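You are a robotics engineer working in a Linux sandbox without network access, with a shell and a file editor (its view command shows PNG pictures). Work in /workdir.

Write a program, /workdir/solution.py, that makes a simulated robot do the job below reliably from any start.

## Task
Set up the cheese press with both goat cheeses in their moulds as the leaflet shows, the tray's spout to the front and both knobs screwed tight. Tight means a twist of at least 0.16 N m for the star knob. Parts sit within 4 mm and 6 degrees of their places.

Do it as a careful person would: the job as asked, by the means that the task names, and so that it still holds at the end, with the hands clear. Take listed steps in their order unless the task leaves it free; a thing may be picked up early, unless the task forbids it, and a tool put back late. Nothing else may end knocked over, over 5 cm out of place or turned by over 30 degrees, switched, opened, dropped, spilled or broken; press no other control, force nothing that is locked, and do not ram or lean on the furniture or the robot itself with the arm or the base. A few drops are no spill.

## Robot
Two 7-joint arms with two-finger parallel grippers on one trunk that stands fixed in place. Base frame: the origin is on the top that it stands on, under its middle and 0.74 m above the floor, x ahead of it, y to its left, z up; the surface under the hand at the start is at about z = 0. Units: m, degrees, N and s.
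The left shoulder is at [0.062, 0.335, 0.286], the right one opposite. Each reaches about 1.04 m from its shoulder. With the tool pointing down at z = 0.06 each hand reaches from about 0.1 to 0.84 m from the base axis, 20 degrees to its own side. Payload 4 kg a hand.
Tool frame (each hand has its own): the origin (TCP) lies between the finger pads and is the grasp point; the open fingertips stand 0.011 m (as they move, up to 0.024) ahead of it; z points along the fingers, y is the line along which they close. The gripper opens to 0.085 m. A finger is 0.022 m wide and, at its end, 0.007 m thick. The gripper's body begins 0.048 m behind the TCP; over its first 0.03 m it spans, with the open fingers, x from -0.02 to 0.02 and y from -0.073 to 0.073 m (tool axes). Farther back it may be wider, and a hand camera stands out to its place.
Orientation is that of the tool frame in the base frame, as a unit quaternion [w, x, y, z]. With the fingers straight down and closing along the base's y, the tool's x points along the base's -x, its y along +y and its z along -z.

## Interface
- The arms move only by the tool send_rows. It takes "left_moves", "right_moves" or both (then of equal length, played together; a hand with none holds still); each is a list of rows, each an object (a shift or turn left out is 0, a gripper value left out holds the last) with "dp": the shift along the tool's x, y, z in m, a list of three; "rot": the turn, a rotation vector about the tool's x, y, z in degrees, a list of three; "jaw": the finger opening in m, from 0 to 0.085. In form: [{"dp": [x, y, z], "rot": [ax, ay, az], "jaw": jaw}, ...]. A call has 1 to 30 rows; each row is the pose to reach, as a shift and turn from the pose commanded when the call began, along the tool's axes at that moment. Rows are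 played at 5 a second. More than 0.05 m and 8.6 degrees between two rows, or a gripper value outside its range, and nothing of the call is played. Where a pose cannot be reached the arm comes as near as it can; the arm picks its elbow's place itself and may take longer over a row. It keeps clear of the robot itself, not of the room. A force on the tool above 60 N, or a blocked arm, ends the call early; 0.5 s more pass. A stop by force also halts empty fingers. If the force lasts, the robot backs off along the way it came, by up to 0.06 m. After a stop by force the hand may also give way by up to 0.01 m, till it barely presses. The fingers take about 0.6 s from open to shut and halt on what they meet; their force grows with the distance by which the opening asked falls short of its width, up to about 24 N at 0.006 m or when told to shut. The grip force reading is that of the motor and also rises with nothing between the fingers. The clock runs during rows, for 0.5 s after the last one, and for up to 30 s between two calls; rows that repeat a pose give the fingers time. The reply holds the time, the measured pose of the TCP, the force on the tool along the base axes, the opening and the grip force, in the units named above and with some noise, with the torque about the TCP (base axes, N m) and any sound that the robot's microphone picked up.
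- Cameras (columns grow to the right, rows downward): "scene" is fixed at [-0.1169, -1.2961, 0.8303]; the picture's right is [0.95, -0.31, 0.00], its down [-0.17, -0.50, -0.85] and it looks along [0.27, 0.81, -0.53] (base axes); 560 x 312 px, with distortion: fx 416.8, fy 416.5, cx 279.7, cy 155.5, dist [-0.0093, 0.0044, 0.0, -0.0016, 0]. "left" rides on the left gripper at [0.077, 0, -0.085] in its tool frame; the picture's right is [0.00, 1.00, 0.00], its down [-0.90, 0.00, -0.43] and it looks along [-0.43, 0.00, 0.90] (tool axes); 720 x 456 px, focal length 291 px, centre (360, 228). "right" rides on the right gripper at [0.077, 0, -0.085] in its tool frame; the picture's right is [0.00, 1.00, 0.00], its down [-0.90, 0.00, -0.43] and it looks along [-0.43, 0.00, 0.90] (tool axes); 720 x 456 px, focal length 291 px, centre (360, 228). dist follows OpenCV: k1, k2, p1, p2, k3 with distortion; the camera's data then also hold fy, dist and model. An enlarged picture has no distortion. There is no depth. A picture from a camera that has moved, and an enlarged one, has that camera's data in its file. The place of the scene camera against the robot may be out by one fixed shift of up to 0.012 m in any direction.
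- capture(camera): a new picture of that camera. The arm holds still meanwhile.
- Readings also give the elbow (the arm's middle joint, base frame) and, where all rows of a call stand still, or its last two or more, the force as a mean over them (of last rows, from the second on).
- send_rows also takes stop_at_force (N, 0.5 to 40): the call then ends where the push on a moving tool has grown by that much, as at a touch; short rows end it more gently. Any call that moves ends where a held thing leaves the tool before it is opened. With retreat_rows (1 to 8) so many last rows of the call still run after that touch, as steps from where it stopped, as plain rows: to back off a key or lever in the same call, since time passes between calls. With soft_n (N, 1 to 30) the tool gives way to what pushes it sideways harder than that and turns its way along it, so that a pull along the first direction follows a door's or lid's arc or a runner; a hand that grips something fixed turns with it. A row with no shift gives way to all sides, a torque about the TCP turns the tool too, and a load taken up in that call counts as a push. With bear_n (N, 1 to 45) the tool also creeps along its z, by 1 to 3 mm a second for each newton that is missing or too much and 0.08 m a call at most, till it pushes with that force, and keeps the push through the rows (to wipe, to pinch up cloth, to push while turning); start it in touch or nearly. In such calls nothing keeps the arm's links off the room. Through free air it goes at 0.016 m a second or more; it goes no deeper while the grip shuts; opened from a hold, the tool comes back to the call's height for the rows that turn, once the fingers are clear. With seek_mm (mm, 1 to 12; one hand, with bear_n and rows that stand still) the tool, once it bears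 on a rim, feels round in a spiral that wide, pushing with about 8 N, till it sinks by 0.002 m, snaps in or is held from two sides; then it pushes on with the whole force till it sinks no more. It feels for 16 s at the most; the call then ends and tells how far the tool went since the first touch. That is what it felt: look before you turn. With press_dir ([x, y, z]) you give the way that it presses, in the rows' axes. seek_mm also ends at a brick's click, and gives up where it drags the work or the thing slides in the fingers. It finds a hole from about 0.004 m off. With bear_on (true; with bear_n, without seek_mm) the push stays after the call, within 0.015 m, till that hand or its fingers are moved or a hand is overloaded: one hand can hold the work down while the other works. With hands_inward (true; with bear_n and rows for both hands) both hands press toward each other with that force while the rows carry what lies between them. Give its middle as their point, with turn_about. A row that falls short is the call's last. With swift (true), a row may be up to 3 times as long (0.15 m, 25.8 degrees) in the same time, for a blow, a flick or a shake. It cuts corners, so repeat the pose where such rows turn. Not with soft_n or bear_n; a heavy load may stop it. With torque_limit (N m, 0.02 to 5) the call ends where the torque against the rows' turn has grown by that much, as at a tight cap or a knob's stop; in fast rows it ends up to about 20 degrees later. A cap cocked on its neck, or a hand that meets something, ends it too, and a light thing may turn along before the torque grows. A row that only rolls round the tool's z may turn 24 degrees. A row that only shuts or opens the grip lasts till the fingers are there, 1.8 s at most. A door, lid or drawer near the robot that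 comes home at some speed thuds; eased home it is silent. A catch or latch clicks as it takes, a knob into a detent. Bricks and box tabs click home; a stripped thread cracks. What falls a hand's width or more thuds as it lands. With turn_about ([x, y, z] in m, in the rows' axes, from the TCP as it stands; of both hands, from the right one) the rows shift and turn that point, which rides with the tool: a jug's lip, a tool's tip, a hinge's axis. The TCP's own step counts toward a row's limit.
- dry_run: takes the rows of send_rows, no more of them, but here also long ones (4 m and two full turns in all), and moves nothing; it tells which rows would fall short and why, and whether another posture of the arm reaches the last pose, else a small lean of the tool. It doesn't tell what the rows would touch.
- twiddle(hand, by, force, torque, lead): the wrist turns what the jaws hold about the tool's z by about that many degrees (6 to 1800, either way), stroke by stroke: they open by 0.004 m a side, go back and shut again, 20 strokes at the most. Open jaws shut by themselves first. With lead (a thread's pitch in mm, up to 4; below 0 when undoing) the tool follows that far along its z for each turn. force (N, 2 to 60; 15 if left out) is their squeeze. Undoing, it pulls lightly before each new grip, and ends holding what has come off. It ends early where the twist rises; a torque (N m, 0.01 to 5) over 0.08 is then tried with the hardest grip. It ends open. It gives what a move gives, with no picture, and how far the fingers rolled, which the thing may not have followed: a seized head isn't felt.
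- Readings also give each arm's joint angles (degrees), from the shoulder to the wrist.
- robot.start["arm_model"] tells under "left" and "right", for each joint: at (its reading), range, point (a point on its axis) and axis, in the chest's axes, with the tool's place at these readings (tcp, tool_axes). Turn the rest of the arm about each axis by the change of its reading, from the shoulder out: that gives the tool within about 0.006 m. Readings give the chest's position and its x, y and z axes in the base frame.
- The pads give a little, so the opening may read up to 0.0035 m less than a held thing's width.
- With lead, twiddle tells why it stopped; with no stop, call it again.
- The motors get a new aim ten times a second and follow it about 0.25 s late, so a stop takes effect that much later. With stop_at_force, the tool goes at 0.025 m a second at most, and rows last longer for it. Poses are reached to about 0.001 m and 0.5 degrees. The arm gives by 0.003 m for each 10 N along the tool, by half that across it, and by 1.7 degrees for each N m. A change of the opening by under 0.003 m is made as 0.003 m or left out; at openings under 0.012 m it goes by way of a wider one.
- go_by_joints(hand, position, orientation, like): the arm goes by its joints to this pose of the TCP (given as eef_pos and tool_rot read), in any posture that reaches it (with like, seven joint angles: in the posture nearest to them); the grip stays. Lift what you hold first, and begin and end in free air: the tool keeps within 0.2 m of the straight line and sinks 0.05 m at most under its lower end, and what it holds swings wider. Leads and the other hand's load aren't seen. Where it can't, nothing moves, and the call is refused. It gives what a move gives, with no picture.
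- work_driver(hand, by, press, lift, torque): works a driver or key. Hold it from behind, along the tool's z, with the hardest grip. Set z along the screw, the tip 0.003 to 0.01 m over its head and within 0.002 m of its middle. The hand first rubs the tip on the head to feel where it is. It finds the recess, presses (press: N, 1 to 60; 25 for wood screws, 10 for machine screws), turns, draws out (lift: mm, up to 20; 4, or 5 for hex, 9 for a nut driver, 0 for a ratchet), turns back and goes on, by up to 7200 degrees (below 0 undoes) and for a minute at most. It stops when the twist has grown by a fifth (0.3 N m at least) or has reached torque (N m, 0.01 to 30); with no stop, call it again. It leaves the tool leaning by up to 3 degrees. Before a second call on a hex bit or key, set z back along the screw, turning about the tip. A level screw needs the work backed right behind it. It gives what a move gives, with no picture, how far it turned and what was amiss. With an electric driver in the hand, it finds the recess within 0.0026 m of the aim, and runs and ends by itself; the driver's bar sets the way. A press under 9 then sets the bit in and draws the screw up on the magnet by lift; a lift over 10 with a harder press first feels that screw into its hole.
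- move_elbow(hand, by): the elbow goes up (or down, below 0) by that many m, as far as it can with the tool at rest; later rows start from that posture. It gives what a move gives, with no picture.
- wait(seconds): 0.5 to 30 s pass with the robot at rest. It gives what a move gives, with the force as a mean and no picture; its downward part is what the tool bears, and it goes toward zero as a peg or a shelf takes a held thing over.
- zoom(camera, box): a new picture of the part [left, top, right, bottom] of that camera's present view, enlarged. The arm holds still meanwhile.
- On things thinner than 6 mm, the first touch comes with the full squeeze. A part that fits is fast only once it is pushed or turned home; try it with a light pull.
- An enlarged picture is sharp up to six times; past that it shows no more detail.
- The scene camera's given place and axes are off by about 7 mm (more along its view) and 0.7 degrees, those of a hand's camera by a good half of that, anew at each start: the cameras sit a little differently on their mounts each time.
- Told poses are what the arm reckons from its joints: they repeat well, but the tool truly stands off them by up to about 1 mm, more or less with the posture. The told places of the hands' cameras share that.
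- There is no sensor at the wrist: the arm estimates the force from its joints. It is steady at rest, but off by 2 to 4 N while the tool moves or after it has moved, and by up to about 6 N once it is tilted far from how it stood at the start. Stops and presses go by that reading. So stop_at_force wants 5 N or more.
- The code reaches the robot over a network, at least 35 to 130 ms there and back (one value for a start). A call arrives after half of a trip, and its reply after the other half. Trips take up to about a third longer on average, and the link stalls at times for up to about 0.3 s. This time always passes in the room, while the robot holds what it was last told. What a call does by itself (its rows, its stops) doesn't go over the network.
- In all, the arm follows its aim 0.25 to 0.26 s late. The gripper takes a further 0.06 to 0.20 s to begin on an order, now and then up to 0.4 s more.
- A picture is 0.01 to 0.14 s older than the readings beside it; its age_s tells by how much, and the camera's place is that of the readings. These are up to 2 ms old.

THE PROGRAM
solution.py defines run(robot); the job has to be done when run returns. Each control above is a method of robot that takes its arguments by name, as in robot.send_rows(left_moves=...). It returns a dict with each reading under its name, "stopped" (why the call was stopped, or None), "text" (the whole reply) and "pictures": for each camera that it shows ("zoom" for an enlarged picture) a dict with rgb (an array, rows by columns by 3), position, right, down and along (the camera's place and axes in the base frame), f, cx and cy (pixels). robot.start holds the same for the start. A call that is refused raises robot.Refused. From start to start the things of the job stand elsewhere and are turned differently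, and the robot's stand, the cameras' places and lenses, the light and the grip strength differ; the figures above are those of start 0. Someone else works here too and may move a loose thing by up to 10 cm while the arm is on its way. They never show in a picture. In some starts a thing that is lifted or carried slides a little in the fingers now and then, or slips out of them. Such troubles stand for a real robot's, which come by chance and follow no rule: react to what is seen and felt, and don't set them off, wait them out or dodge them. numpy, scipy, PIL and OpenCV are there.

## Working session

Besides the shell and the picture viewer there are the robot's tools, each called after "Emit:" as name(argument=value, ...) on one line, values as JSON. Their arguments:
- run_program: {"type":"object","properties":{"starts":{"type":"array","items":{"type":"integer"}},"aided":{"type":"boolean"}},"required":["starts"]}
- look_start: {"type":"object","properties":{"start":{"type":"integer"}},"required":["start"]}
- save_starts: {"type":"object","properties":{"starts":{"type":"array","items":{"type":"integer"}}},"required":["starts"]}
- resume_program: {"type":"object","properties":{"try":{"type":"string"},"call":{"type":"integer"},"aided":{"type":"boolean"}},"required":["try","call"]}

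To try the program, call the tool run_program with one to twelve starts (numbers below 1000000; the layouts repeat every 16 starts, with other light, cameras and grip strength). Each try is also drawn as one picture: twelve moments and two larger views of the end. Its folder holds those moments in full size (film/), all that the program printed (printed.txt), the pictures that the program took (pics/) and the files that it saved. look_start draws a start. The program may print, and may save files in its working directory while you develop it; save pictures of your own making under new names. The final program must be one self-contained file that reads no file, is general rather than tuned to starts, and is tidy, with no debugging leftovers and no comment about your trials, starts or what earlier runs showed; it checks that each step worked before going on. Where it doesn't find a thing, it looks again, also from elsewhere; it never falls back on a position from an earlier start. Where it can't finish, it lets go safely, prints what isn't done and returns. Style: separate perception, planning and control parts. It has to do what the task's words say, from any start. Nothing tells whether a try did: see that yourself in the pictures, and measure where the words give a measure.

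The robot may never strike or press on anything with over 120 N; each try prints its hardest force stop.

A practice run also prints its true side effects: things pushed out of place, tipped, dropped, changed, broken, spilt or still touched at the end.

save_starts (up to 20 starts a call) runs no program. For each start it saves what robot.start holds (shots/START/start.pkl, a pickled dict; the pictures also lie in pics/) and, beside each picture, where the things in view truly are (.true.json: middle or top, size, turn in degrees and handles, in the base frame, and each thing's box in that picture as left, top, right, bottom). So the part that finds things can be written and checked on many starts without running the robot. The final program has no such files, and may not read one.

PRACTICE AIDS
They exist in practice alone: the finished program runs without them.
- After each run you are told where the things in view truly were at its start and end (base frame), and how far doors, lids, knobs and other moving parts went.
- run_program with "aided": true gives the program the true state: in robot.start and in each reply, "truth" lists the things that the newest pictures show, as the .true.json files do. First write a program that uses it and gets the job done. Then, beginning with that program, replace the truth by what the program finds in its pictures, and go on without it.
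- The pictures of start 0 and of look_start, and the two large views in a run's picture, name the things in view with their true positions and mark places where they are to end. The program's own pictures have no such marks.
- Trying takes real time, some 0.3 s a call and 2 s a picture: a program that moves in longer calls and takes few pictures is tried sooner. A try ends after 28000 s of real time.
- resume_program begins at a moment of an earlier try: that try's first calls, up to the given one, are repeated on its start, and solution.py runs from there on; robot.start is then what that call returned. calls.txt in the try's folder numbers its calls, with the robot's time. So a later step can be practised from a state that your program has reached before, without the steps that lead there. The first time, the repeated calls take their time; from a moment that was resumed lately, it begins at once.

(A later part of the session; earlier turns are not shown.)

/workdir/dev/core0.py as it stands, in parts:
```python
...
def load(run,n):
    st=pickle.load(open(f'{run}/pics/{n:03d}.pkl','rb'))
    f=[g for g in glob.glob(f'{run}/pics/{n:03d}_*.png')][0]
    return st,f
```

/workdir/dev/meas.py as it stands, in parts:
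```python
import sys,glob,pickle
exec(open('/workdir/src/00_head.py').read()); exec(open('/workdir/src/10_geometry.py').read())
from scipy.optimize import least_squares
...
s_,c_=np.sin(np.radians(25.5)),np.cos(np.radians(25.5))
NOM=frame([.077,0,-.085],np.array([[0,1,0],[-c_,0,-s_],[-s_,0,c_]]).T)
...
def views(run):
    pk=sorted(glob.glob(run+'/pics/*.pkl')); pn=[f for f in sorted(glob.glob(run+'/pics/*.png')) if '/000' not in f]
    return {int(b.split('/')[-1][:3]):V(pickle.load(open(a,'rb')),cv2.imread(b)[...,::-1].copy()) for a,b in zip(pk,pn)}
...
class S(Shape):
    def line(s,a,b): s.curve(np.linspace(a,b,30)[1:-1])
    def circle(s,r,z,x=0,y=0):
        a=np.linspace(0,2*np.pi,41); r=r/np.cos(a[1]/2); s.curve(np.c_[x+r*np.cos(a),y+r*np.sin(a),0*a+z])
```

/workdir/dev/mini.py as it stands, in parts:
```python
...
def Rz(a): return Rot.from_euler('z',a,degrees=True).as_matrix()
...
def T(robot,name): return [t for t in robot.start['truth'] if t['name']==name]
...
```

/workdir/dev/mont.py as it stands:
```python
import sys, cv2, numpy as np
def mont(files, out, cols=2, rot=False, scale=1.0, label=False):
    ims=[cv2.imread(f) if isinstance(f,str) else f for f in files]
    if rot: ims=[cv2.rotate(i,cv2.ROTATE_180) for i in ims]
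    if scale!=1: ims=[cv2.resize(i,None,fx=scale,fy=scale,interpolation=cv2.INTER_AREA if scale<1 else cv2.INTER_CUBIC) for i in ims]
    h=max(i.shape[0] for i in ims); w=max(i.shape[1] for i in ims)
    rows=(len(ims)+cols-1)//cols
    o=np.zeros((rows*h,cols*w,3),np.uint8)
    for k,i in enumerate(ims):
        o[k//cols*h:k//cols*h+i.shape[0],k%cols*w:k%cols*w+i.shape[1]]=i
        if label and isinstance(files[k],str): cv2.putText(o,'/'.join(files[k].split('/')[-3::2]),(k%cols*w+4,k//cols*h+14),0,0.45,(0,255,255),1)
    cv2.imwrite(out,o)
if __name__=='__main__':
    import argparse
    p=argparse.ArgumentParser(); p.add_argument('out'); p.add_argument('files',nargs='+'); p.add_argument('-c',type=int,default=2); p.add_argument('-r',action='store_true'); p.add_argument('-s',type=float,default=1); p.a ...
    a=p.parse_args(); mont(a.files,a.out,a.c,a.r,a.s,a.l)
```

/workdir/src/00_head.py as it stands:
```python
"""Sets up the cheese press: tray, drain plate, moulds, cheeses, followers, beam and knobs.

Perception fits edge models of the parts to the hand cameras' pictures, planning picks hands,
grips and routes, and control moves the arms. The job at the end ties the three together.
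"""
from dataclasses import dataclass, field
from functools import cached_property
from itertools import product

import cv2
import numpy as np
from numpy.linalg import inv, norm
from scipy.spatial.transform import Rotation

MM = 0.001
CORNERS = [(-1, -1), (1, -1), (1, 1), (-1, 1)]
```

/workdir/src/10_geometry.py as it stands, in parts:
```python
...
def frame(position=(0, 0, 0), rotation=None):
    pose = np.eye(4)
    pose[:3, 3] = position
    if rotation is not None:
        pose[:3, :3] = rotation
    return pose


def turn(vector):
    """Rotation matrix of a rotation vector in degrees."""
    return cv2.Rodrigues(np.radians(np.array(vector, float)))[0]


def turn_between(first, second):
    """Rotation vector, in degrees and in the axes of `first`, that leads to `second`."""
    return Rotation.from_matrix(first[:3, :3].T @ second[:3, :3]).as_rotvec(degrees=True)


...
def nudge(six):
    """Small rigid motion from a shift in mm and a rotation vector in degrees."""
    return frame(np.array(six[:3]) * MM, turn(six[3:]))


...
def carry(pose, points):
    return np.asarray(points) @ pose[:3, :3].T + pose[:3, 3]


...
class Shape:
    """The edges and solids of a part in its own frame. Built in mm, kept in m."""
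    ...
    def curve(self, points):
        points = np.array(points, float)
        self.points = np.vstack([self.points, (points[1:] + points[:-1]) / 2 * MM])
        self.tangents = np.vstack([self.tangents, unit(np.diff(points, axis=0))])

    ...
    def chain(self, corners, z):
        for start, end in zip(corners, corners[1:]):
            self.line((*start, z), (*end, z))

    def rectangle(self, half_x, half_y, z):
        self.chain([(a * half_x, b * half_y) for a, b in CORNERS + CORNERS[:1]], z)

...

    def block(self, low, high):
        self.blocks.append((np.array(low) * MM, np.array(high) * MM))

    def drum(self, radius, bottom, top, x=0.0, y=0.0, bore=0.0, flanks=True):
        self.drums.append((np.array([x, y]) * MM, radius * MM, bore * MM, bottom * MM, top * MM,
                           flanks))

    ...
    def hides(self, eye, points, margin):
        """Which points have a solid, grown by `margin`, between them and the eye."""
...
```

```bash
cd /workdir; cat dev/m3.py dev/m4.py dev/m1.py; cat runs/004_start0/pics/002_zoom.json; grep -h -i "short\|reach" runs/00[3-8]*/printed.txt | cut -c1-500 | head -20
```

```text
exec(open('/workdir/dev/meas.py').read())
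from mont import mont
A=views('runs/004_start0'); B=views('runs/005_start0')
def base(h,px,py,pr,rx,cr,tr,hx,hy,tz=151):
    s=S(); s.rectangle(hx,hy,h); s.block((-hx,-hy,0),(hx,hy,h))
    for a,b in CORNERS: s.circle(pr,h+2,a*px,b*py)
    for a in (-1,1): s.circle(cr,h+1,a*rx); s.circle(tr,tz,a*rx); s.drum(4,h,140,a*rx)
    return s
def mould(ro,ri,rb,h=56):
    s=S(); s.circle(ro,h); s.circle(ri,h); s.circle(rb,0); s.drum(ro,0,h,bore=rb); return s
def foll(r,h,rs,rt,t=44):
    s=S(); s.circle(r,h); s.circle(rt,t); s.circle(rs,h);s.circle(rs,t-1.5); s.drum(r,0,h); s.drum(rs,h,t-1.5); return s
def cheese(r,rb,h=44):
    s=S(); s.circle(r,h); s.circle(rb,11); s.drum(rb,10,h); return s
def beam(hx,hy,rx,r,h=18):
    s=S(); s.rectangle(hx,hy,h); s.circle(r,h,rx); s.circle(r,h,-rx); return s
O=[(base,dict(h=30,px=50,py=43,pr=3,rx=85.5,cr=11.4,tr=2.5,hx=115,hy=62),upright(.321,-.1887,0,87.1),[A[k] for k in list(A)[:5]]+[A[20],B[66],B[67],A[71],B[63]]),
(mould,dict(ro=29,ri=27,rb=26),upright(.2095,.0826),[B[33],B[35],A[41],A[43]]),
(foll,dict(r=25,h=9.5,rs=11,rt=10),upright(.3832,-.4088),[B[40],B[42],A[55],A[57]]),
(cheese,dict(r=24.5,rb=25),upright(.186,-.5686),[B[55],B[57],A[65]]),
(beam,dict(hx=105,hy=17,rx=85,r=4.9),upright(.1267,-.19,0,-144),[B[63],B[64],A[71],A[13]])]
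allv=list({id(v):v for o in O for v in o[3]}.values())
for v in allv: v.f0=v.f; v.s0=v.s=None
for fs in (1e-3,3):
    x=np.r_[[3.4,3.3,-7,-.12,-.53,.2,0],np.zeros(3*len(allv)),np.concatenate([np.r_[0,0,0,list(o[1].values())] for o in O])]; x0=x.copy()
    sig=np.r_[np.full(6,10.),fs,np.full(3*len(allv),.15),np.full(len(x)-7-3*len(allv),3.)]
    cache={}
    def un(x):
        for i,v in enumerate(allv): v.pose=frame(x[7+3*i:10+3*i]*MM)@v.told@nudge(x[:6]); v.f=v.f0*(1+x[6]/100)
        k=7+3*len(allv); out=[]
        for mk,d,T0,vs in O:
            key=(mk,tuple(x[k+3:k+3+len(d)]))
            if key not in cache: cache[key]=mk(**dict(zip(d,key[1])))
            out.append((T0@nudge([x[k],x[k+1],0,0,0,x[k+2]]),cache[key],vs,dict(zip(d,np.round(key[1],2).tolist())))); k+=3+len(d)
        return out
    for reach in (12,7,4,3):
        obs=[]
        for T,sh,vs,_ in un(x):
            for v in vs:
                vis=~sh.hides(carry(inv(T),v.pose[:3,3]),sh.points,-.25*MM); ok,uv,nn=v.match(carry(T,sh.points),sh.tangents@T[:3,:3].T,reach); ok&=vis; obs.append((ok,uv[ok],nn[ok]))
        def res(x):
            it=iter(obs); r=[]
            for T,sh,vs,_ in un(x):
                for v in vs:
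                    ok,uv,nn=next(it); r.append(((v.project(carry(T,sh.points[ok]))-uv)*nn).sum(1))
            r=np.concatenate(r); k=reach/4; return np.r_[np.sign(r)*k*np.sqrt(np.log1p((r/k)**2)),(x-x0)/sig]
        x=least_squares(res,x,method='lm',max_nfev=8*len(x)).x
    print('mount',x[:7],res(x).std(),x[7:7+3*len(allv)].std())
    for T,sh,vs,d in un(x): print(T[:2,3]*1000,round(yaw_of(T),2),d)
    pickle.dump(x[:7],open(f'dev/m{fs}.pkl','wb'))
exec(open('/workdir/dev/meas.py').read())
from mont import mont
B=views('runs/005_start0'); m=pickle.load(open('dev/m0.001.pkl','rb'))[:6]
def plate(h,sx,pitch,w,ro,rz,ri,ft,fw,fz,l0,l1,l2,l3,hx,hy,rf):
    s=S(); s.rectangle(hx,hy,h); s.block((-hx,-hy,0),(hx,hy,h)); s.rectangle(ft,fw,fz); s.block((-ft,-fw,h),(ft,fw,fz))
    for a in (-1,1):
        s.circle(ro,rz,a*sx); s.circle(ri,rz,a*sx); s.circle(rf,h,a*sx); s.drum(ro,h,rz-.5,a*sx,bore=ri+.5,flanks=False)
        for k in range(-3,4):
            l=[l0,l1,l2,l3][abs(k)]
            for e in (-1,1): s.line((a*sx+k*pitch+e*w,-l,h),(a*sx+k*pitch+e*w,l,h)); s.line((a*sx+k*pitch-w,e*l,h),(a*sx+k*pitch+w,e*l,h))
    return s
vs=[B[k] for k in (6,8,11,12)]
T,sh,_=bundle(plate,dict(h=5,sx=35.5,pitch=6.4,w=1,ro=33,rz=10,ri=30.5,ft=2.5,fw=16,fz=28,l0=24,l1=23,l2=20,l3=15,hx=69,hy=35,rf=30),upright(.495,-.209,0,-12),vs,m,jit=.15,reaches=(10,8,6,4,3,3))
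ims=[draw(v,sh,T) for v in vs[1:]]
def tray(hx,hy,h,t,sw,sl,sh,st,fl):
    s=S(); s.chain([(-sw,-hy),(-hx,-hy),(-hx,hy),(hx,hy),(hx,-hy),(sw,-hy)],h); s.chain([(-sw,t-hy),(t-hx,t-hy),(t-hx,hy-t),(hx-t,hy-t),(hx-t,t-hy),(sw,t-hy)],h)
    for a in (-1,1):
        s.line((a*sw,-hy,sh),(a*sw,-sl,sh)); s.line((a*(sw+st),-hy,sh),(a*(sw+st),-sl,sh))
    s.line((-sw,-sl,fl),(sw,-sl,fl))
    return s
vs=[B[k] for k in (17,19,21,22,25,28)]
T,sh,_=bundle(tray,dict(hx=73,hy=39.5,h=17,t=2.5,sw=10,sl=71,sh=11,st=2.5,fl=3),upright(.406,.039,0,-100)@frame((0,.016,0)),vs,m,jit=.15,reaches=(10,8,6,4,3,3))
ims+=[draw(v,sh,T) for v in (vs[1],vs[3],vs[4])]
def knob(r,a,z,rh,zh,r2,z2):
    s=S(); t=np.linspace(0,2*np.pi,97)
    for r_,a_,z_ in ((r,a,z),(rh,a*rh/r,zh),(r2,a*r2/r,z2)):
        q=r_+a_*np.cos(6*t); s.curve(np.c_[q*np.cos(t),q*np.sin(t),0*t+z_])
    return s
vs=[B[47],B[49]]
T,sh,_=bundle(knob,dict(r=17.3,a=1.2,z=16,rh=3.9,zh=18,r2=15.6,z2=18),upright(.286,-.401,0,161),vs,m,jit=.15,reaches=(10,8,6,4,3,3))
ims+=[draw(v,sh,T) for v in vs]
mont(ims,'dev/a.png',3,scale=0.85)
exec(open('/workdir/dev/meas.py').read())
from mont import mont
A=views('runs/004_start0')
vs=[A[k] for k in list(A)[:5]]+[A[20]]
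def base(h,px,py,pr,pz,rx,cr,tr,tz=151):
    s=S(); s.rectangle(115,62,h); s.block((-115,-62,0),(115,62,h))
    for a,b in CORNERS: s.circle(pr,h+pz,a*px,b*py)
    for a in (-1,1): s.circle(cr,h+1,a*rx); s.circle(tr,tz,a*rx); s.drum(4.5,h,140,a*rx)
    return s
T,sh,m=bundle(base,dict(h=28,px=50,py=43,pr=3,pz=3,rx=85.5,cr=11.4,tr=2.5),upright(.320,-.1885,0,87.3),vs,np.array([2,3.6,-6,-.16,-.44,0]),True,reaches=(14,8,5,3,3),jit=0.1)
ims=[draw(v,sh,T) for v in vs[3:5]]
# side face of the base, rectified
v=A[13]; F=T@frame((0,-.062,.015),turn((90,0,0)))
o=v.ortho(F,0.24,0.05,1/6000)
for z in range(0,36,5): cv2.line(o,(0,int(150-(z-15)*6)),(40,int(150-(z-15)*6)),(0,0,255))
for x in range(-110,120,10): cv2.line(o,(720+6*x,0),(720+6*x,15),(0,0,255))
v=A[14]; v.pose=v.told@nudge(m); o2=v.ortho(F,0.24,0.05,1/6000)
cv2.imwrite('dev/a.png',np.vstack([np.hstack(ims),o[:,:1440],o2[:,:1440]]))
{"position": [0.2421, -0.1881, 0.3542], "right": [0.0006, 1.0, -0.0021], "down": [0.9016, 0.0004, 0.4325], "along": [0.4325, -0.0022, -0.9016], "f": 697.8, "cx": 360.0, "cy": 343.2, "age_s": 0.093}every row is in reach
{'stopped': None, 'text': 'every row is in reach', 'every row is in reach': '', 'truth': [{'name': 'press base', 'centre': [0.321, -0.188, 0.076], 'size': [0.23, 0.124, 0.151], 'yaw': 87.0, 'tilt': 0, 'foot_top_z': [0.0, 0.151]}, {'name': 'whey tray', 'centre': [0.406, 0.039, 0.009], 'size': [0.146, 0.111, 0.017], 'yaw': -100.0, 'tilt': 0, 'foot_top_z': [0.0, 0.017]}, {'name': 'drain plate', 'centre': [0.495, -0.209, 0.014], 'size': [0.138, 0.07, 0.028], 'yaw': -12.0, 'tilt': 0, 'foot_top_z': [0
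{'stopped': None, 'text': 'right hand would fall short: row 1 (row 1: joint 4 at its end (1 is at the shoulder); short by 0.092 m and 0.0 degrees; no clear posture reaches the last pose from here; it does with the tool turned by [0.0, -30.0, 0.0] degrees about the base axes)', 'right hand would fall short': 'row 1 (row 1: joint 4 at its end (1 is at the shoulder); short by 0.092 m and 0.0 degrees; no clear posture reaches the last pose from here; it does with the tool turned by [0.0, -30.0, 0.0]
  !! None ['right hand out of reach, approached as far as the arm can: row 3 (row 3: joint 4 at its end (1 is at the shoulder); short by 0.02 m and 6.0 degrees)', "right joints allow a turn about the tool's z of: [310.0, -50.0]"]
  !! None ['right hand out of reach, approached as far as the arm can: row 3 (row 3: joint 4 at its end (1 is at the shoulder); short by 0.009 m and 3.0 degrees)', "right joints allow a turn about the tool's z of: [360.0, -70.0]"]
r [ 136.4 -183.1   26.7] e [7.000e-01 1.000e-01 1.175e+02] F [1.4, 0.0, -0.3] w 0.0607 0.0  ['right hand out of reach, approached as far as the arm can: row 2 (row 2: joint 4 at its end (1 is at the shoulder); short by 0.032 m and 0.0 degrees)'] t 197.1 4.4
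r [ 135.7 -183.1  -90.8] e [  1.6   0.5 232.9] F [1.7, 0.2, -0.2] w 0.0607 0.1  ['right hand out of reach, approached as far as the arm can: row 1 (row 1: joint 4 at its end (1 is at the shoulder); short by 0.037 m and 0.0 degrees)'] t 197.9 3.2
```

```bash
cd /workdir; cat > dev/c1.py <<'E'
import pickle,json,numpy as np,cv2
import collections
S=collections.defaultdict(list)
probe={'press base':[(30,10,31),(-30,-10,31),(0,40,31)],'whey tray':[(30,10,4),(-30,10,4),(0,10,4)],'drain plate':[(60,28,6),(-60,-28,6),(35,0,6)],'cheese mould':[(28,0,56),(-28,0,56),(0,28,56)],'fresh goat cheese':[(0,0,34),(10,0,34)],'wooden follower':[(0,0,44),(17,0,10),(-17,0,10)],'press beam':[(0,0,18),(40,0,18)],'star knob':[(10,0,18),(-10,0,18),(0,10,18)],'leaflet':[(0,-90,14),(200,-60,75),(-200,-60,75)]}
for s in range(16):
    st=pickle.load(open(f'shots/{s}/start.pkl','rb'))
    for c in('left','right'):
        p=st['pictures'][c]; rgb=cv2.GaussianBlur(p['rgb'].astype('f4'),(0,0),0.8)+2
        m=(rgb[...,2]>1.12*rgb[...,0])&(rgb[...,2]>45); ref=np.median(rgb[m],0)
        L=np.log(rgb/ref); F=np.stack([L[...,0]-L[...,2],L[...,1]-(L[...,0]+L[...,2])/2,L.mean(-1)],-1)
        print(s,c,ref.round(),m.mean().round(2),np.percentile(F[m],[2,98],axis=0).T.round(2).tolist())
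        R=np.array([p['right'],p['down'],p['along']])
        for t in json.load(open(f'shots/{s}/pics/000_{c}.true.json'))['things']:
            a=np.radians(t['yaw']);Rz=np.array([[np.cos(a),-np.sin(a),0],[np.sin(a),np.cos(a),0],[0,0,1]])
            for q in probe.get(t['name'],[(0,0,10)]):
                P=np.r_[t['centre'][:2],t['foot_top_z'][0]]+Rz@np.array(q)/1000; d=R@(P-p['position']); u,v=d[:2]/d[2]*p['f']+[360,228]
                if 5<u<715 and 5<v<260: S[t['name']].append(F[int(v),int(u)])
for k,v in S.items(): print(k,len(v),np.percentile(v,[5,25,50,75,95],axis=0).T.round(2).tolist())
E
python3 dev/c1.py
```

```text
0 left [118. 135. 156.] 0.33 [[-0.06, 0.08], [-0.02, 0.44], [-0.57, 0.17]]
0 right [121. 140. 163.] 0.47 [[-0.07, 0.1], [-0.02, 0.43], [-0.57, 0.12]]
1 left [110. 128. 150.] 0.48 [[-0.02, 0.13], [-0.01, 0.41], [-0.48, 0.21]]
1 right [120. 137. 161.] 0.56 [[-0.04, 0.11], [-0.02, 0.01], [-0.36, 0.3]]
2 left [107. 116. 128.] 0.36 [[-0.02, 0.06], [-0.01, 0.01], [-0.44, 0.15]]
2 right [114. 126. 143.] 0.54 [[-0.05, 0.09], [-0.01, 0.02], [-0.34, 0.18]]
3 left [ 89. 101. 117.] 0.44 [[-0.03, 0.1], [-0.01, 0.02], [-0.42, 0.22]]
3 right [106. 114. 129.] 0.51 [[-0.04, 0.07], [-0.01, 0.02], [-0.26, 0.21]]
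4 left [109. 120. 138.] 0.47 [[-0.03, 0.09], [-0.02, 0.02], [-0.38, 0.18]]
4 right [120. 131. 146.] 0.43 [[-0.04, 0.07], [-0.02, 0.01], [-0.3, 0.17]]
5 left [110. 136. 162.] 0.5 [[-0.05, 0.27], [-0.01, 0.29], [-1.11, 0.24]]
5 right [69. 78. 90.] 0.54 [[-0.06, 0.1], [-0.03, 0.04], [-0.4, 0.17]]
6 left [120. 129. 142.] 0.38 [[-0.02, 0.05], [-0.01, 0.44], [-0.56, 0.12]]
6 right [105. 109. 119.] 0.26 [[-0.02, 0.01], [-0.01, 0.01], [-0.29, 0.11]]
7 left [115. 123. 136.] 0.36 [[-0.04, 0.05], [-0.02, 0.01], [-0.33, 0.19]]
7 right [130. 144. 164.] 0.49 [[-0.05, 0.07], [-0.01, 0.01], [-0.41, 0.18]]
8 left [ 90. 113. 133.] 0.47 [[-0.11, 0.11], [-0.01, 0.54], [-0.67, 0.17]]
8 right [ 98. 124. 150.] 0.63 [[-0.04, 0.3], [-0.02, 0.35], [-0.62, 0.44]]
9 left [115. 132. 145.] 0.39 [[-0.03, 0.1], [-0.01, 0.01], [-0.41, 0.15]]
9 right [106. 119. 127.] 0.49 [[-0.06, 0.06], [-0.01, 0.01], [-0.41, 0.17]]
10 left [112. 122. 131.] 0.38 [[-0.03, 0.04], [-0.01, 0.02], [-0.34, 0.18]]
10 right [109. 119. 128.] 0.45 [[-0.04, 0.05], [-0.01, 0.01], [-0.3, 0.19]]
11 left [111. 133. 155.] 0.54 [[-0.03, 0.1], [-0.01, 0.45], [-0.6, 0.12]]
11 right [100. 114. 128.] 0.61 [[-0.04, 0.09], [-0.02, 0.39], [-0.39, 0.25]]
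12 left [ 89. 107. 127.] 0.52 [[-0.05, 0.22], [-0.01, 0.02], [-0.61, 0.26]]
12 right [ 99. 112. 127.] 0.52 [[-0.05, 0.09], [-0.02, 0.02], [-0.33, 0.23]]
13 left [113. 122. 141.] 0.43 [[-0.03, 0.1], [-0.01, 0.02], [-0.33, 0.2]]
13 right [112. 125. 145.] 0.57 [[-0.05, 0.09], [-0.01, 0.01], [-0.36, 0.17]]
14 left [119. 139. 163.] 0.44 [[-0.05, 0.19], [-0.02, 0.01], [-0.87, 0.19]]
14 right [136. 153. 168.] 0.46 [[-0.07, 0.06], [-0.02, 0.01], [-0.35, 0.15]]
15 left [137. 150. 164.] 0.35 [[-0.03, 0.06], [-0.01, 0.01], [-0.37, 0.14]]
15 right [123. 134. 147.] 0.53 [[-0.06, 0.06], [-0.01, 0.01], [-0.31, 0.17]]
whey tray 80 [[0.23, 0.31, 0.33, 0.37, 0.41], [-0.03, -0.01, -0.01, -0.0, 0.01], [-0.12, -0.06, 0.07, 0.21, 0.5]]
drain plate 32 [[-0.1, -0.06, -0.01, 0.03, 0.12], [0.24, 0.35, 0.41, 0.47, 0.53], [-0.68, -0.55, -0.45, -0.24, -0.09]]
leaflet 27 [[0.27, 0.3, 0.3, 0.32, 0.34], [0.0, 0.01, 0.02, 0.02, 0.02], [0.26, 0.36, 0.44, 0.51, 0.55]]
press base 72 [[0.27, 0.3, 0.31, 0.33, 0.36], [0.0, 0.01, 0.01, 0.02, 0.02], [0.3, 0.36, 0.43, 0.49, 0.56]]
wooden follower 96 [[0.8, 0.87, 0.9, 0.97, 1.04], [0.03, 0.05, 0.06, 0.07, 0.08], [-0.32, -0.1, 0.06, 0.14, 0.23]]
fresh goat cheese 25 [[0.4, 0.46, 0.47, 0.53, 0.56], [0.06, 0.07, 0.07, 0.08, 0.09], [0.44, 0.48, 0.51, 0.55, 0.57]]
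star knob 66 [[0.96, 1.18, 1.29, 1.37, 1.46], [-0.49, -0.46, -0.43, -0.4, -0.32], [-0.75, -0.44, -0.32, -0.21, -0.02]]
press beam 14 [[0.77, 0.8, 0.82, 0.84, 0.88], [-0.0, 0.01, 0.01, 0.01, 0.01], [-0.02, 0.09, 0.1, 0.13, 0.2]]
cheese mould 57 [[0.01, 0.07, 0.26, 0.29, 0.32], [-0.01, -0.0, 0.0, 0.01, 0.02], [-0.39, -0.17, 0.03, 0.38, 0.52]]
small cheese board 3 [[0.78, 0.8, 0.81, 0.82, 0.82], [0.05, 0.05, 0.05, 0.05, 0.06], [0.04, 0.06, 0.09, 0.12, 0.14]]
```

```bash
cd /workdir; cat > dev/c2.py <<'E'
exec(open('/workdir/dev/meas.py').read())
def tool(st,h): q=st[h+'_tool_rot']; return frame(st[h+'_eef_pos'],Rotation.from_quat(q[1:]+q[:1]).as_matrix())
def cam(p): return frame(p['position'],Rotation.from_matrix(np.array([p['right'],p['down'],p['along']]).T).as_matrix())
for s in range(16):
    st=pickle.load(open(f'shots/{s}/start.pkl','rb'))
    print(s,*[(( inv(tool(st,h))@cam(st['pictures'][h]))[:3,3]*1000,turn_between(NOM,inv(tool(st,h))@cam(st['pictures'][h]))) for h in('left','right')])
for run in('004','006','008'):
    D=[]
    for f in sorted(glob.glob(f'runs/{run}_start0/pics/*.pkl')):
        st=pickle.load(open(f,'rb')); C=cam(st['pic']); D.append(np.r_[((C@inv(NOM))[:3,3]-st['right_eef_pos'])*1000,turn_between(tool(st,'right'),C@inv(NOM))])
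    D=np.array(D); print(run,D.mean(0),D.std(0),np.abs(D-D.mean(0)).max(0))
print(D)
E
python3 dev/c2.py
```

```text
0 (array([ 78.  ,   0.56, -84.8 ]), array([-0.08, -0.11,  0.03])) (array([ 78.3,   0.4, -85. ]), array([-0.11, -0.09,  0.01]))
1 (array([ 75.7 ,   0.35, -84.7 ]), array([ 0.06,  0.04, -0.08])) (array([ 75.5 ,   0.25, -85.1 ]), array([ 0.09,  0.06, -0.08]))
2 (array([ 76.9 ,  -1.02, -84.9 ]), array([0.01, 0.11, 0.13])) (array([ 77.03,  -0.93, -85.26]), array([0.08, 0.07, 0.01]))
3 (array([ 76.53,  -0.75, -84.55]), array([ 0.07,  0.  , -0.04])) (array([ 76.5,  -1.5, -84.7]), array([ 0.01,  0.07, -0.12]))
4 (array([ 76.9 ,  -0.75, -85.  ]), array([0.02, 0.08, 0.  ])) (array([ 76.63,  -1.2 , -84.95]), array([ 0.01,  0.05, -0.05]))
5 (array([ 76.4 ,  -0.68, -84.6 ]), array([0.01, 0.02, 0.05])) (array([ 76.4,  -0.7, -84.9]), array([0.02, 0.07, 0.07]))
6 (array([ 76.97,   0.8 , -83.05]), array([-0.04,  0.02, -0.03])) (array([ 77.4 ,   0.85, -85.  ]), array([ 0.01,  0.  , -0.09]))
7 (array([ 76.2 ,  -0.85, -84.8 ]), array([ 0.1 , -0.06,  0.05])) (array([ 76.3,  -1.1, -85. ]), array([ 0.05, -0.02,  0.07]))
8 (array([ 76.03,  -0.8 , -85.05]), array([0.02, 0.09, 0.02])) (array([ 75.8,  -0.9, -85.1]), array([-0.04,  0.02,  0.03]))
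9 (array([ 75.9 ,   0.55, -84.8 ]), array([ 0.07, -0.06, -0.06])) (array([ 75.73,   0.28, -84.85]), array([ 0.05, -0.  , -0.02]))
10 (array([ 76.4 ,   0.85, -84.9 ]), array([-0.01, -0.03,  0.1 ])) (array([ 76.2 ,   0.43, -85.1 ]), array([-0.06, -0.06,  0.09]))
11 (array([ 77.1 ,   0.77, -84.8 ]), array([-0.06, -0.01, -0.04])) (array([ 76.9 ,   1.13, -85.2 ]), array([ 0.01,  0.06, -0.02]))
12 (array([ 76.1 ,  -1.18, -85.  ]), array([ 0.09, -0.06, -0.06])) (array([ 76.23,  -1.23, -85.16]), array([ 0.08, -0.05, -0.08]))
13 (array([ 77.03,   0.95, -84.65]), array([ 0.05, -0.02, -0.06])) (array([ 77.4,   0.9, -84.9]), array([-0.05,  0.01, -0.04]))
14 (array([ 76.7 ,   0.95, -84.8 ]), array([ 0.  , -0.06, -0.03])) (array([ 76.7 ,   1.15, -85.2 ]), array([ 0.05, -0.06,  0.  ]))
15 (array([ 76.37,  -0.49, -84.65]), array([-0.1 ,  0.02,  0.08])) (array([ 76.4,  -1. , -84.9]), array([-0.09,  0.05,  0.02]))
004 [-1.18  0.25  0.13  0.04 -0.02  0.02] [0.22 0.23 0.19 0.08 0.07 0.04] [0.4  0.46 0.45 0.14 0.14 0.1 ]
006 [-1.46  0.15 -0.13 -0.07 -0.03  0.03] [0.32 0.18 0.3  0.06 0.07 0.04] [0.89 0.37 0.82 0.12 0.16 0.09]
008 [-1.38  0.09  0.03 -0.05 -0.06  0.04] [0.15 0.18 0.21 0.05 0.05 0.04] [0.38 0.52 0.44 0.11 0.09 0.09]
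[[-1.47  0.06 -0.33 -0.06 -0.03  0.03]
 [-1.4   0.06  0.13 -0.05 -0.02  0.12]
 [-1.39  0.03  0.05 -0.03 -0.13 -0.  ]
 [-1.   -0.21 -0.07 -0.04  0.    0.04]
 [-1.42  0.28  0.19 -0.08 -0.08  0.07]
 [-1.44  0.11 -0.24  0.02 -0.06  0.09]
 [-1.55  0.34  0.47  0.05 -0.06  0.05]
 [-1.57 -0.05  0.07 -0.06 -0.15  0.05]
 [-1.28  0.2  -0.19 -0.05 -0.03 -0.01]
 [-1.45 -0.12  0.04 -0.14 -0.05  0.03]
 [-1.25  0.2   0.08 -0.03 -0.    0.07]
 [-1.35 -0.04 -0.17 -0.01 -0.05  0.07]
 [-1.39  0.61 -0.25 -0.16 -0.1   0.04]
 [-1.3   0.02  0.15 -0.03 -0.11  0.  ]
 [-1.5   0.12 -0.15 -0.02 -0.11  0.05]
 [-1.3   0.1  -0.01 -0.02 -0.03 -0.03]
 [-1.23 -0.02  0.19 -0.06 -0.06  0.01]
 [-1.22  0.07  0.3  -0.07 -0.07  0.01]
 [-1.64 -0.02  0.29 -0.12  0.02 -0.01]]
```

```bash
cd /workdir; cat > src/20_parts.py <<'E'

# ----------------------------------------------------------------------------
# The parts of the press and the hand, as models
# ----------------------------------------------------------------------------

ROD_X, ROD_TOP = 85, 151
SEAT_X = 35
CAMERA_MOUNT = frame((0.077, 0, -0.085), turn((0, -25.5, 0)) @ turn((0, 0, 90)))


def base_shape():
    shape = Shape(3.0)
    shape.rectangle(114.6, 61.6, 30.7)
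    shape.block((-114.6, -61.6, 0), (114.6, 61.6, 30.7))
    for a, b in CORNERS:
        shape.circle(3.1, 33, 50 * a, 43 * b)
    for x in (-ROD_X, ROD_X):
        shape.circle(11.4, 32, x)
        shape.circle(2.43, ROD_TOP, x)
        shape.drum(4, 34, ROD_TOP - 2, x)
    return shape


def tray_shape():
    shape = Shape(3.0)
    for x, y, spout in ((73, 39, 12.9), (70.3, 36.3, 10.2)):
        shape.chain([(-spout, -y), (-x, -y), (-x, y), (x, y), (x, -y), (spout, -y)], 17)
        for side in (-1, 1):
            shape.line((side * spout, -40, 12), (side * spout, -71, 12))
    shape.line((-10, -70.7, 4), (10, -70.7, 4))
    shape.block((-73, -39, 0), (73, 39, 4))
    shape.block((-12.9, -70.7, 0), (12.9, -39, 4))
    shape.block((-73, 36.3, 0), (73, 39, 17))
    for side in (-1, 1):
        shape.block((side * 70.3, -39, 0), (side * 73, 39, 17))
        shape.block((side * 10.2, -39, 0), (side * 73, -36.3, 17))
    return shape


def plate_shape():
    shape = Shape(3.0)
    shape.rectangle(69, 35, 6)
    shape.block((-69, -35, 0), (69, 35, 6))
    shape.rectangle(1.96, 14.65, 26.9)
    shape.block((-1.96, -14.65, 6), (1.96, 14.65, 26.9))
    for x in (-SEAT_X, SEAT_X):
        shape.circle(33.1, 9.7, x)
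        for slot in range(-3, 4):
            length = (23.1, 22.3, 19.7, 14.4)[abs(slot)]
            for edge in (x + 6 * slot - 1.04, x + 6 * slot + 1.04):
                shape.line((edge, -length, 6), (edge, length, 6))
    return shape


def mould_shape():
    shape = Shape()
    shape.circle(28.9, 56)
    shape.circle(27, 56)
    shape.circle(26.2, 0)
    shape.drum(28.9, 0, 56, bore=26.2)
    return shape


def cheese_shape():
    shape = Shape()
    shape.circle(24.3, 34)
    shape.circle(25, 1)
    shape.drum(25, 1, 33.5)
    return shape


def follower_shape():
    shape = Shape()
    shape.circle(25.2, 8.7)
    shape.circle(10, 44)
    shape.drum(25.2, 0, 8.7, flanks=False)
    shape.drum(11, 10, 43)
    return shape


def beam_shape():
    shape = Shape(3.0)
    shape.rectangle(105, 17, 18)
    shape.block((-105, -17, 0), (105, 17, 18))
    shape.spacing = 0.8
    for x in (-ROD_X, ROD_X):
        shape.circle(4.85, 18, x)
    return shape


def knob_shape():
    shape = Shape()
    for radius, z, count in ((17.86, 16.1, 61), (4.07, 17.7, 25)):
        angle = np.linspace(0, 2 * np.pi, count)
        lobed = radius * (1 + 0.069 * np.cos(6 * angle))
        shape.curve(np.c_[lobed * np.cos(angle), lobed * np.sin(angle), 0 * angle + z])
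    shape.drum(17.5, 0, 16, flanks=False)
    return shape


def leaflet_shape():
    shape = Shape(8.0)
    shape.chain([(-210, -96), (210, -96)], 0)
    shape.chain([(-210, 36), (210, 36)], 265)
    for x in (-210, 210):
        shape.line((x, -96, 0), (x, 36, 265))
    for z in range(0, 265, 20):
        shape.block((-210, -96 + z / 2, 0), (210, 96, min(z + 20, 265)))
    return shape


def fingertip(opening):
    """How far the fingertips stand ahead of the TCP; they swing forward as they close."""
    return np.interp(opening, (0.02, 0.035, 0.05, 0.06, 0.07, 0.085),
                     (0.024, 0.023, 0.0207, 0.0188, 0.016, 0.0108))


def gripper_shape(opening):
    """The solids of the gripper in the tool frame, for what they hide from its camera."""
    shape = Shape()
    inner, tip = opening / 2 / MM, fingertip(opening) / MM
    shape.block((-30, -45, -120), (24, 45, -50))
    for side in (-1, 1):
        shape.block((-11, side * inner, tip - 40), (11, side * (inner + 8), tip))
        shape.block((-14, side * inner, tip - 62), (14, side * (inner + 16), tip - 34))
        shape.block((-20, side * (inner * 0.6), -90), (20, side * (inner + 34), tip - 46))
    return shape
E
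python3 - <<'E'
import re
s=open('/workdir/src/10_geometry.py').read()
s=s.replace('''    def block(self, low, high):
        self.blocks.append((np.array(low) * MM, np.array(high) * MM))
''','''    def block(self, corner, opposite):
        self.blocks.append((np.minimum(corner, opposite) * MM, np.maximum(corner, opposite) * MM))
''')
s+='''
    def distance(self, points):
        """Distance of each point from the nearest solid, negative inside."""
        excess = [np.maximum(low - points, points - high) for low, high in self.blocks]
        for centre, radius, _, bottom, top, _ in self.drums:
            level = norm(points[:, :2] - centre, axis=1) - radius
            excess.append(np.c_[level, np.maximum(bottom - points[:, 2], points[:, 2] - top)])
        return np.min([norm(np.maximum(out, 0), axis=1) + np.minimum(out.max(1), 0)
                       for out in excess], axis=0)
'''
open('/workdir/src/10_geometry.py','w').write(s)
E
cat > dev/c3.py <<'E'
exec(open('/workdir/dev/meas.py').read()); exec(open('/workdir/src/20_parts.py').read())
from mont import mont
print(CAMERA_MOUNT-NOM)
A=views('runs/006_start0'); B=views('runs/008_start0'); m=[3.35,3.79,-6.78,-.04,-.51,.24]
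ims=[]
for v,w in((A[5],.085),(A[9],.05),(A[12],.02),(A[50],.0045),(A[72],.058),(B[200],.037)):
    C=NOM@nudge(m); u,vv=np.meshgrid(np.arange(720),np.arange(456))
    P=carry(C,np.stack([(u-360)/v.f,(vv-228)/v.f,0*u+1],-1).reshape(-1,3)*.4)
    h=gripper_shape(w).hides(C[:3,3],P,0).reshape(456,720)
    im=(255*(v.rgb[...,::-1]/255)**.6).astype('u1').copy(); cv2.drawContours(im,cv2.findContours(h.astype('u1'),cv2.RETR_LIST,1)[0],-1,(0,0,255)); ims.append(im[180:])
mont(ims,'dev/a.png',2,scale=1.3)
E
python3 dev/c3.py
```

```text
[[0. 0. 0. 0.]
 [0. 0. 0. 0.]
 [0. 0. 0. 0.]
 [0. 0. 0. 0.]]
```

View /workdir/dev/a.png

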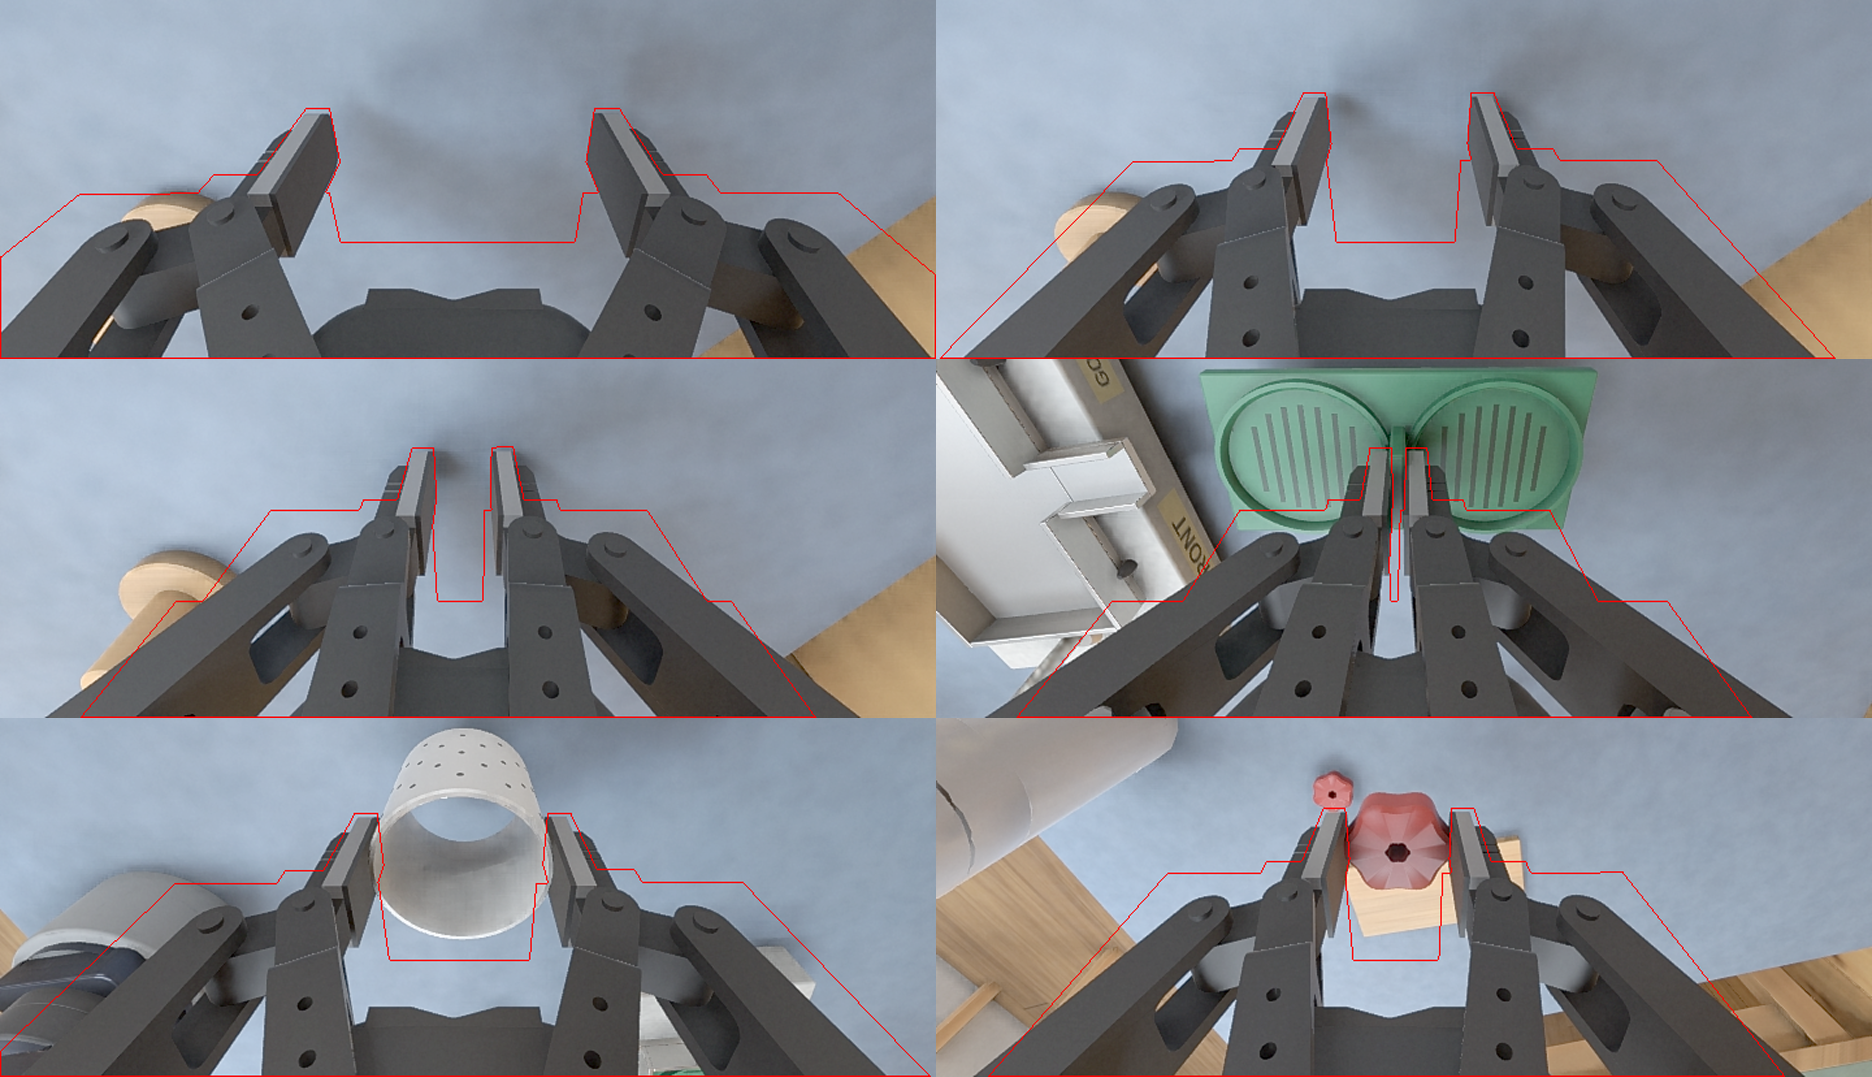

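```bash
cd /workdir; python3 - <<'E'
s=open('/workdir/src/20_parts.py').read()
i=s.index("    shape.block((-30, -45, -120)")
s=s[:i]+'''    shape.block((-30, -45, -120), (16, 45, -54))
    for side in (-1, 1):
        shape.block((-11, side * inner, tip - 38), (11, side * (inner + 7), tip))
        shape.block((-7, side * (inner + 6), tip - 50), (7, side * (inner + 15), tip - 10))
        shape.block((-19, side * (inner * 0.55 + 4), -90), (19, side * (inner + 10), tip - 54))
        shape.block((-14, side * (inner + 2), -90), (14, side * (inner + 31), tip - 48))
        shape.block((-14, side * inner, -90), (14, side * (60 + inner / 3), -50))
    return shape
'''
open('/workdir/src/20_parts.py','w').write(s)
E
python3 dev/c3.py >/dev/null; python3 dev/mont.py dev/a.png dev/a.png -c 1 -s 0.7
```

```text
(no output)
```

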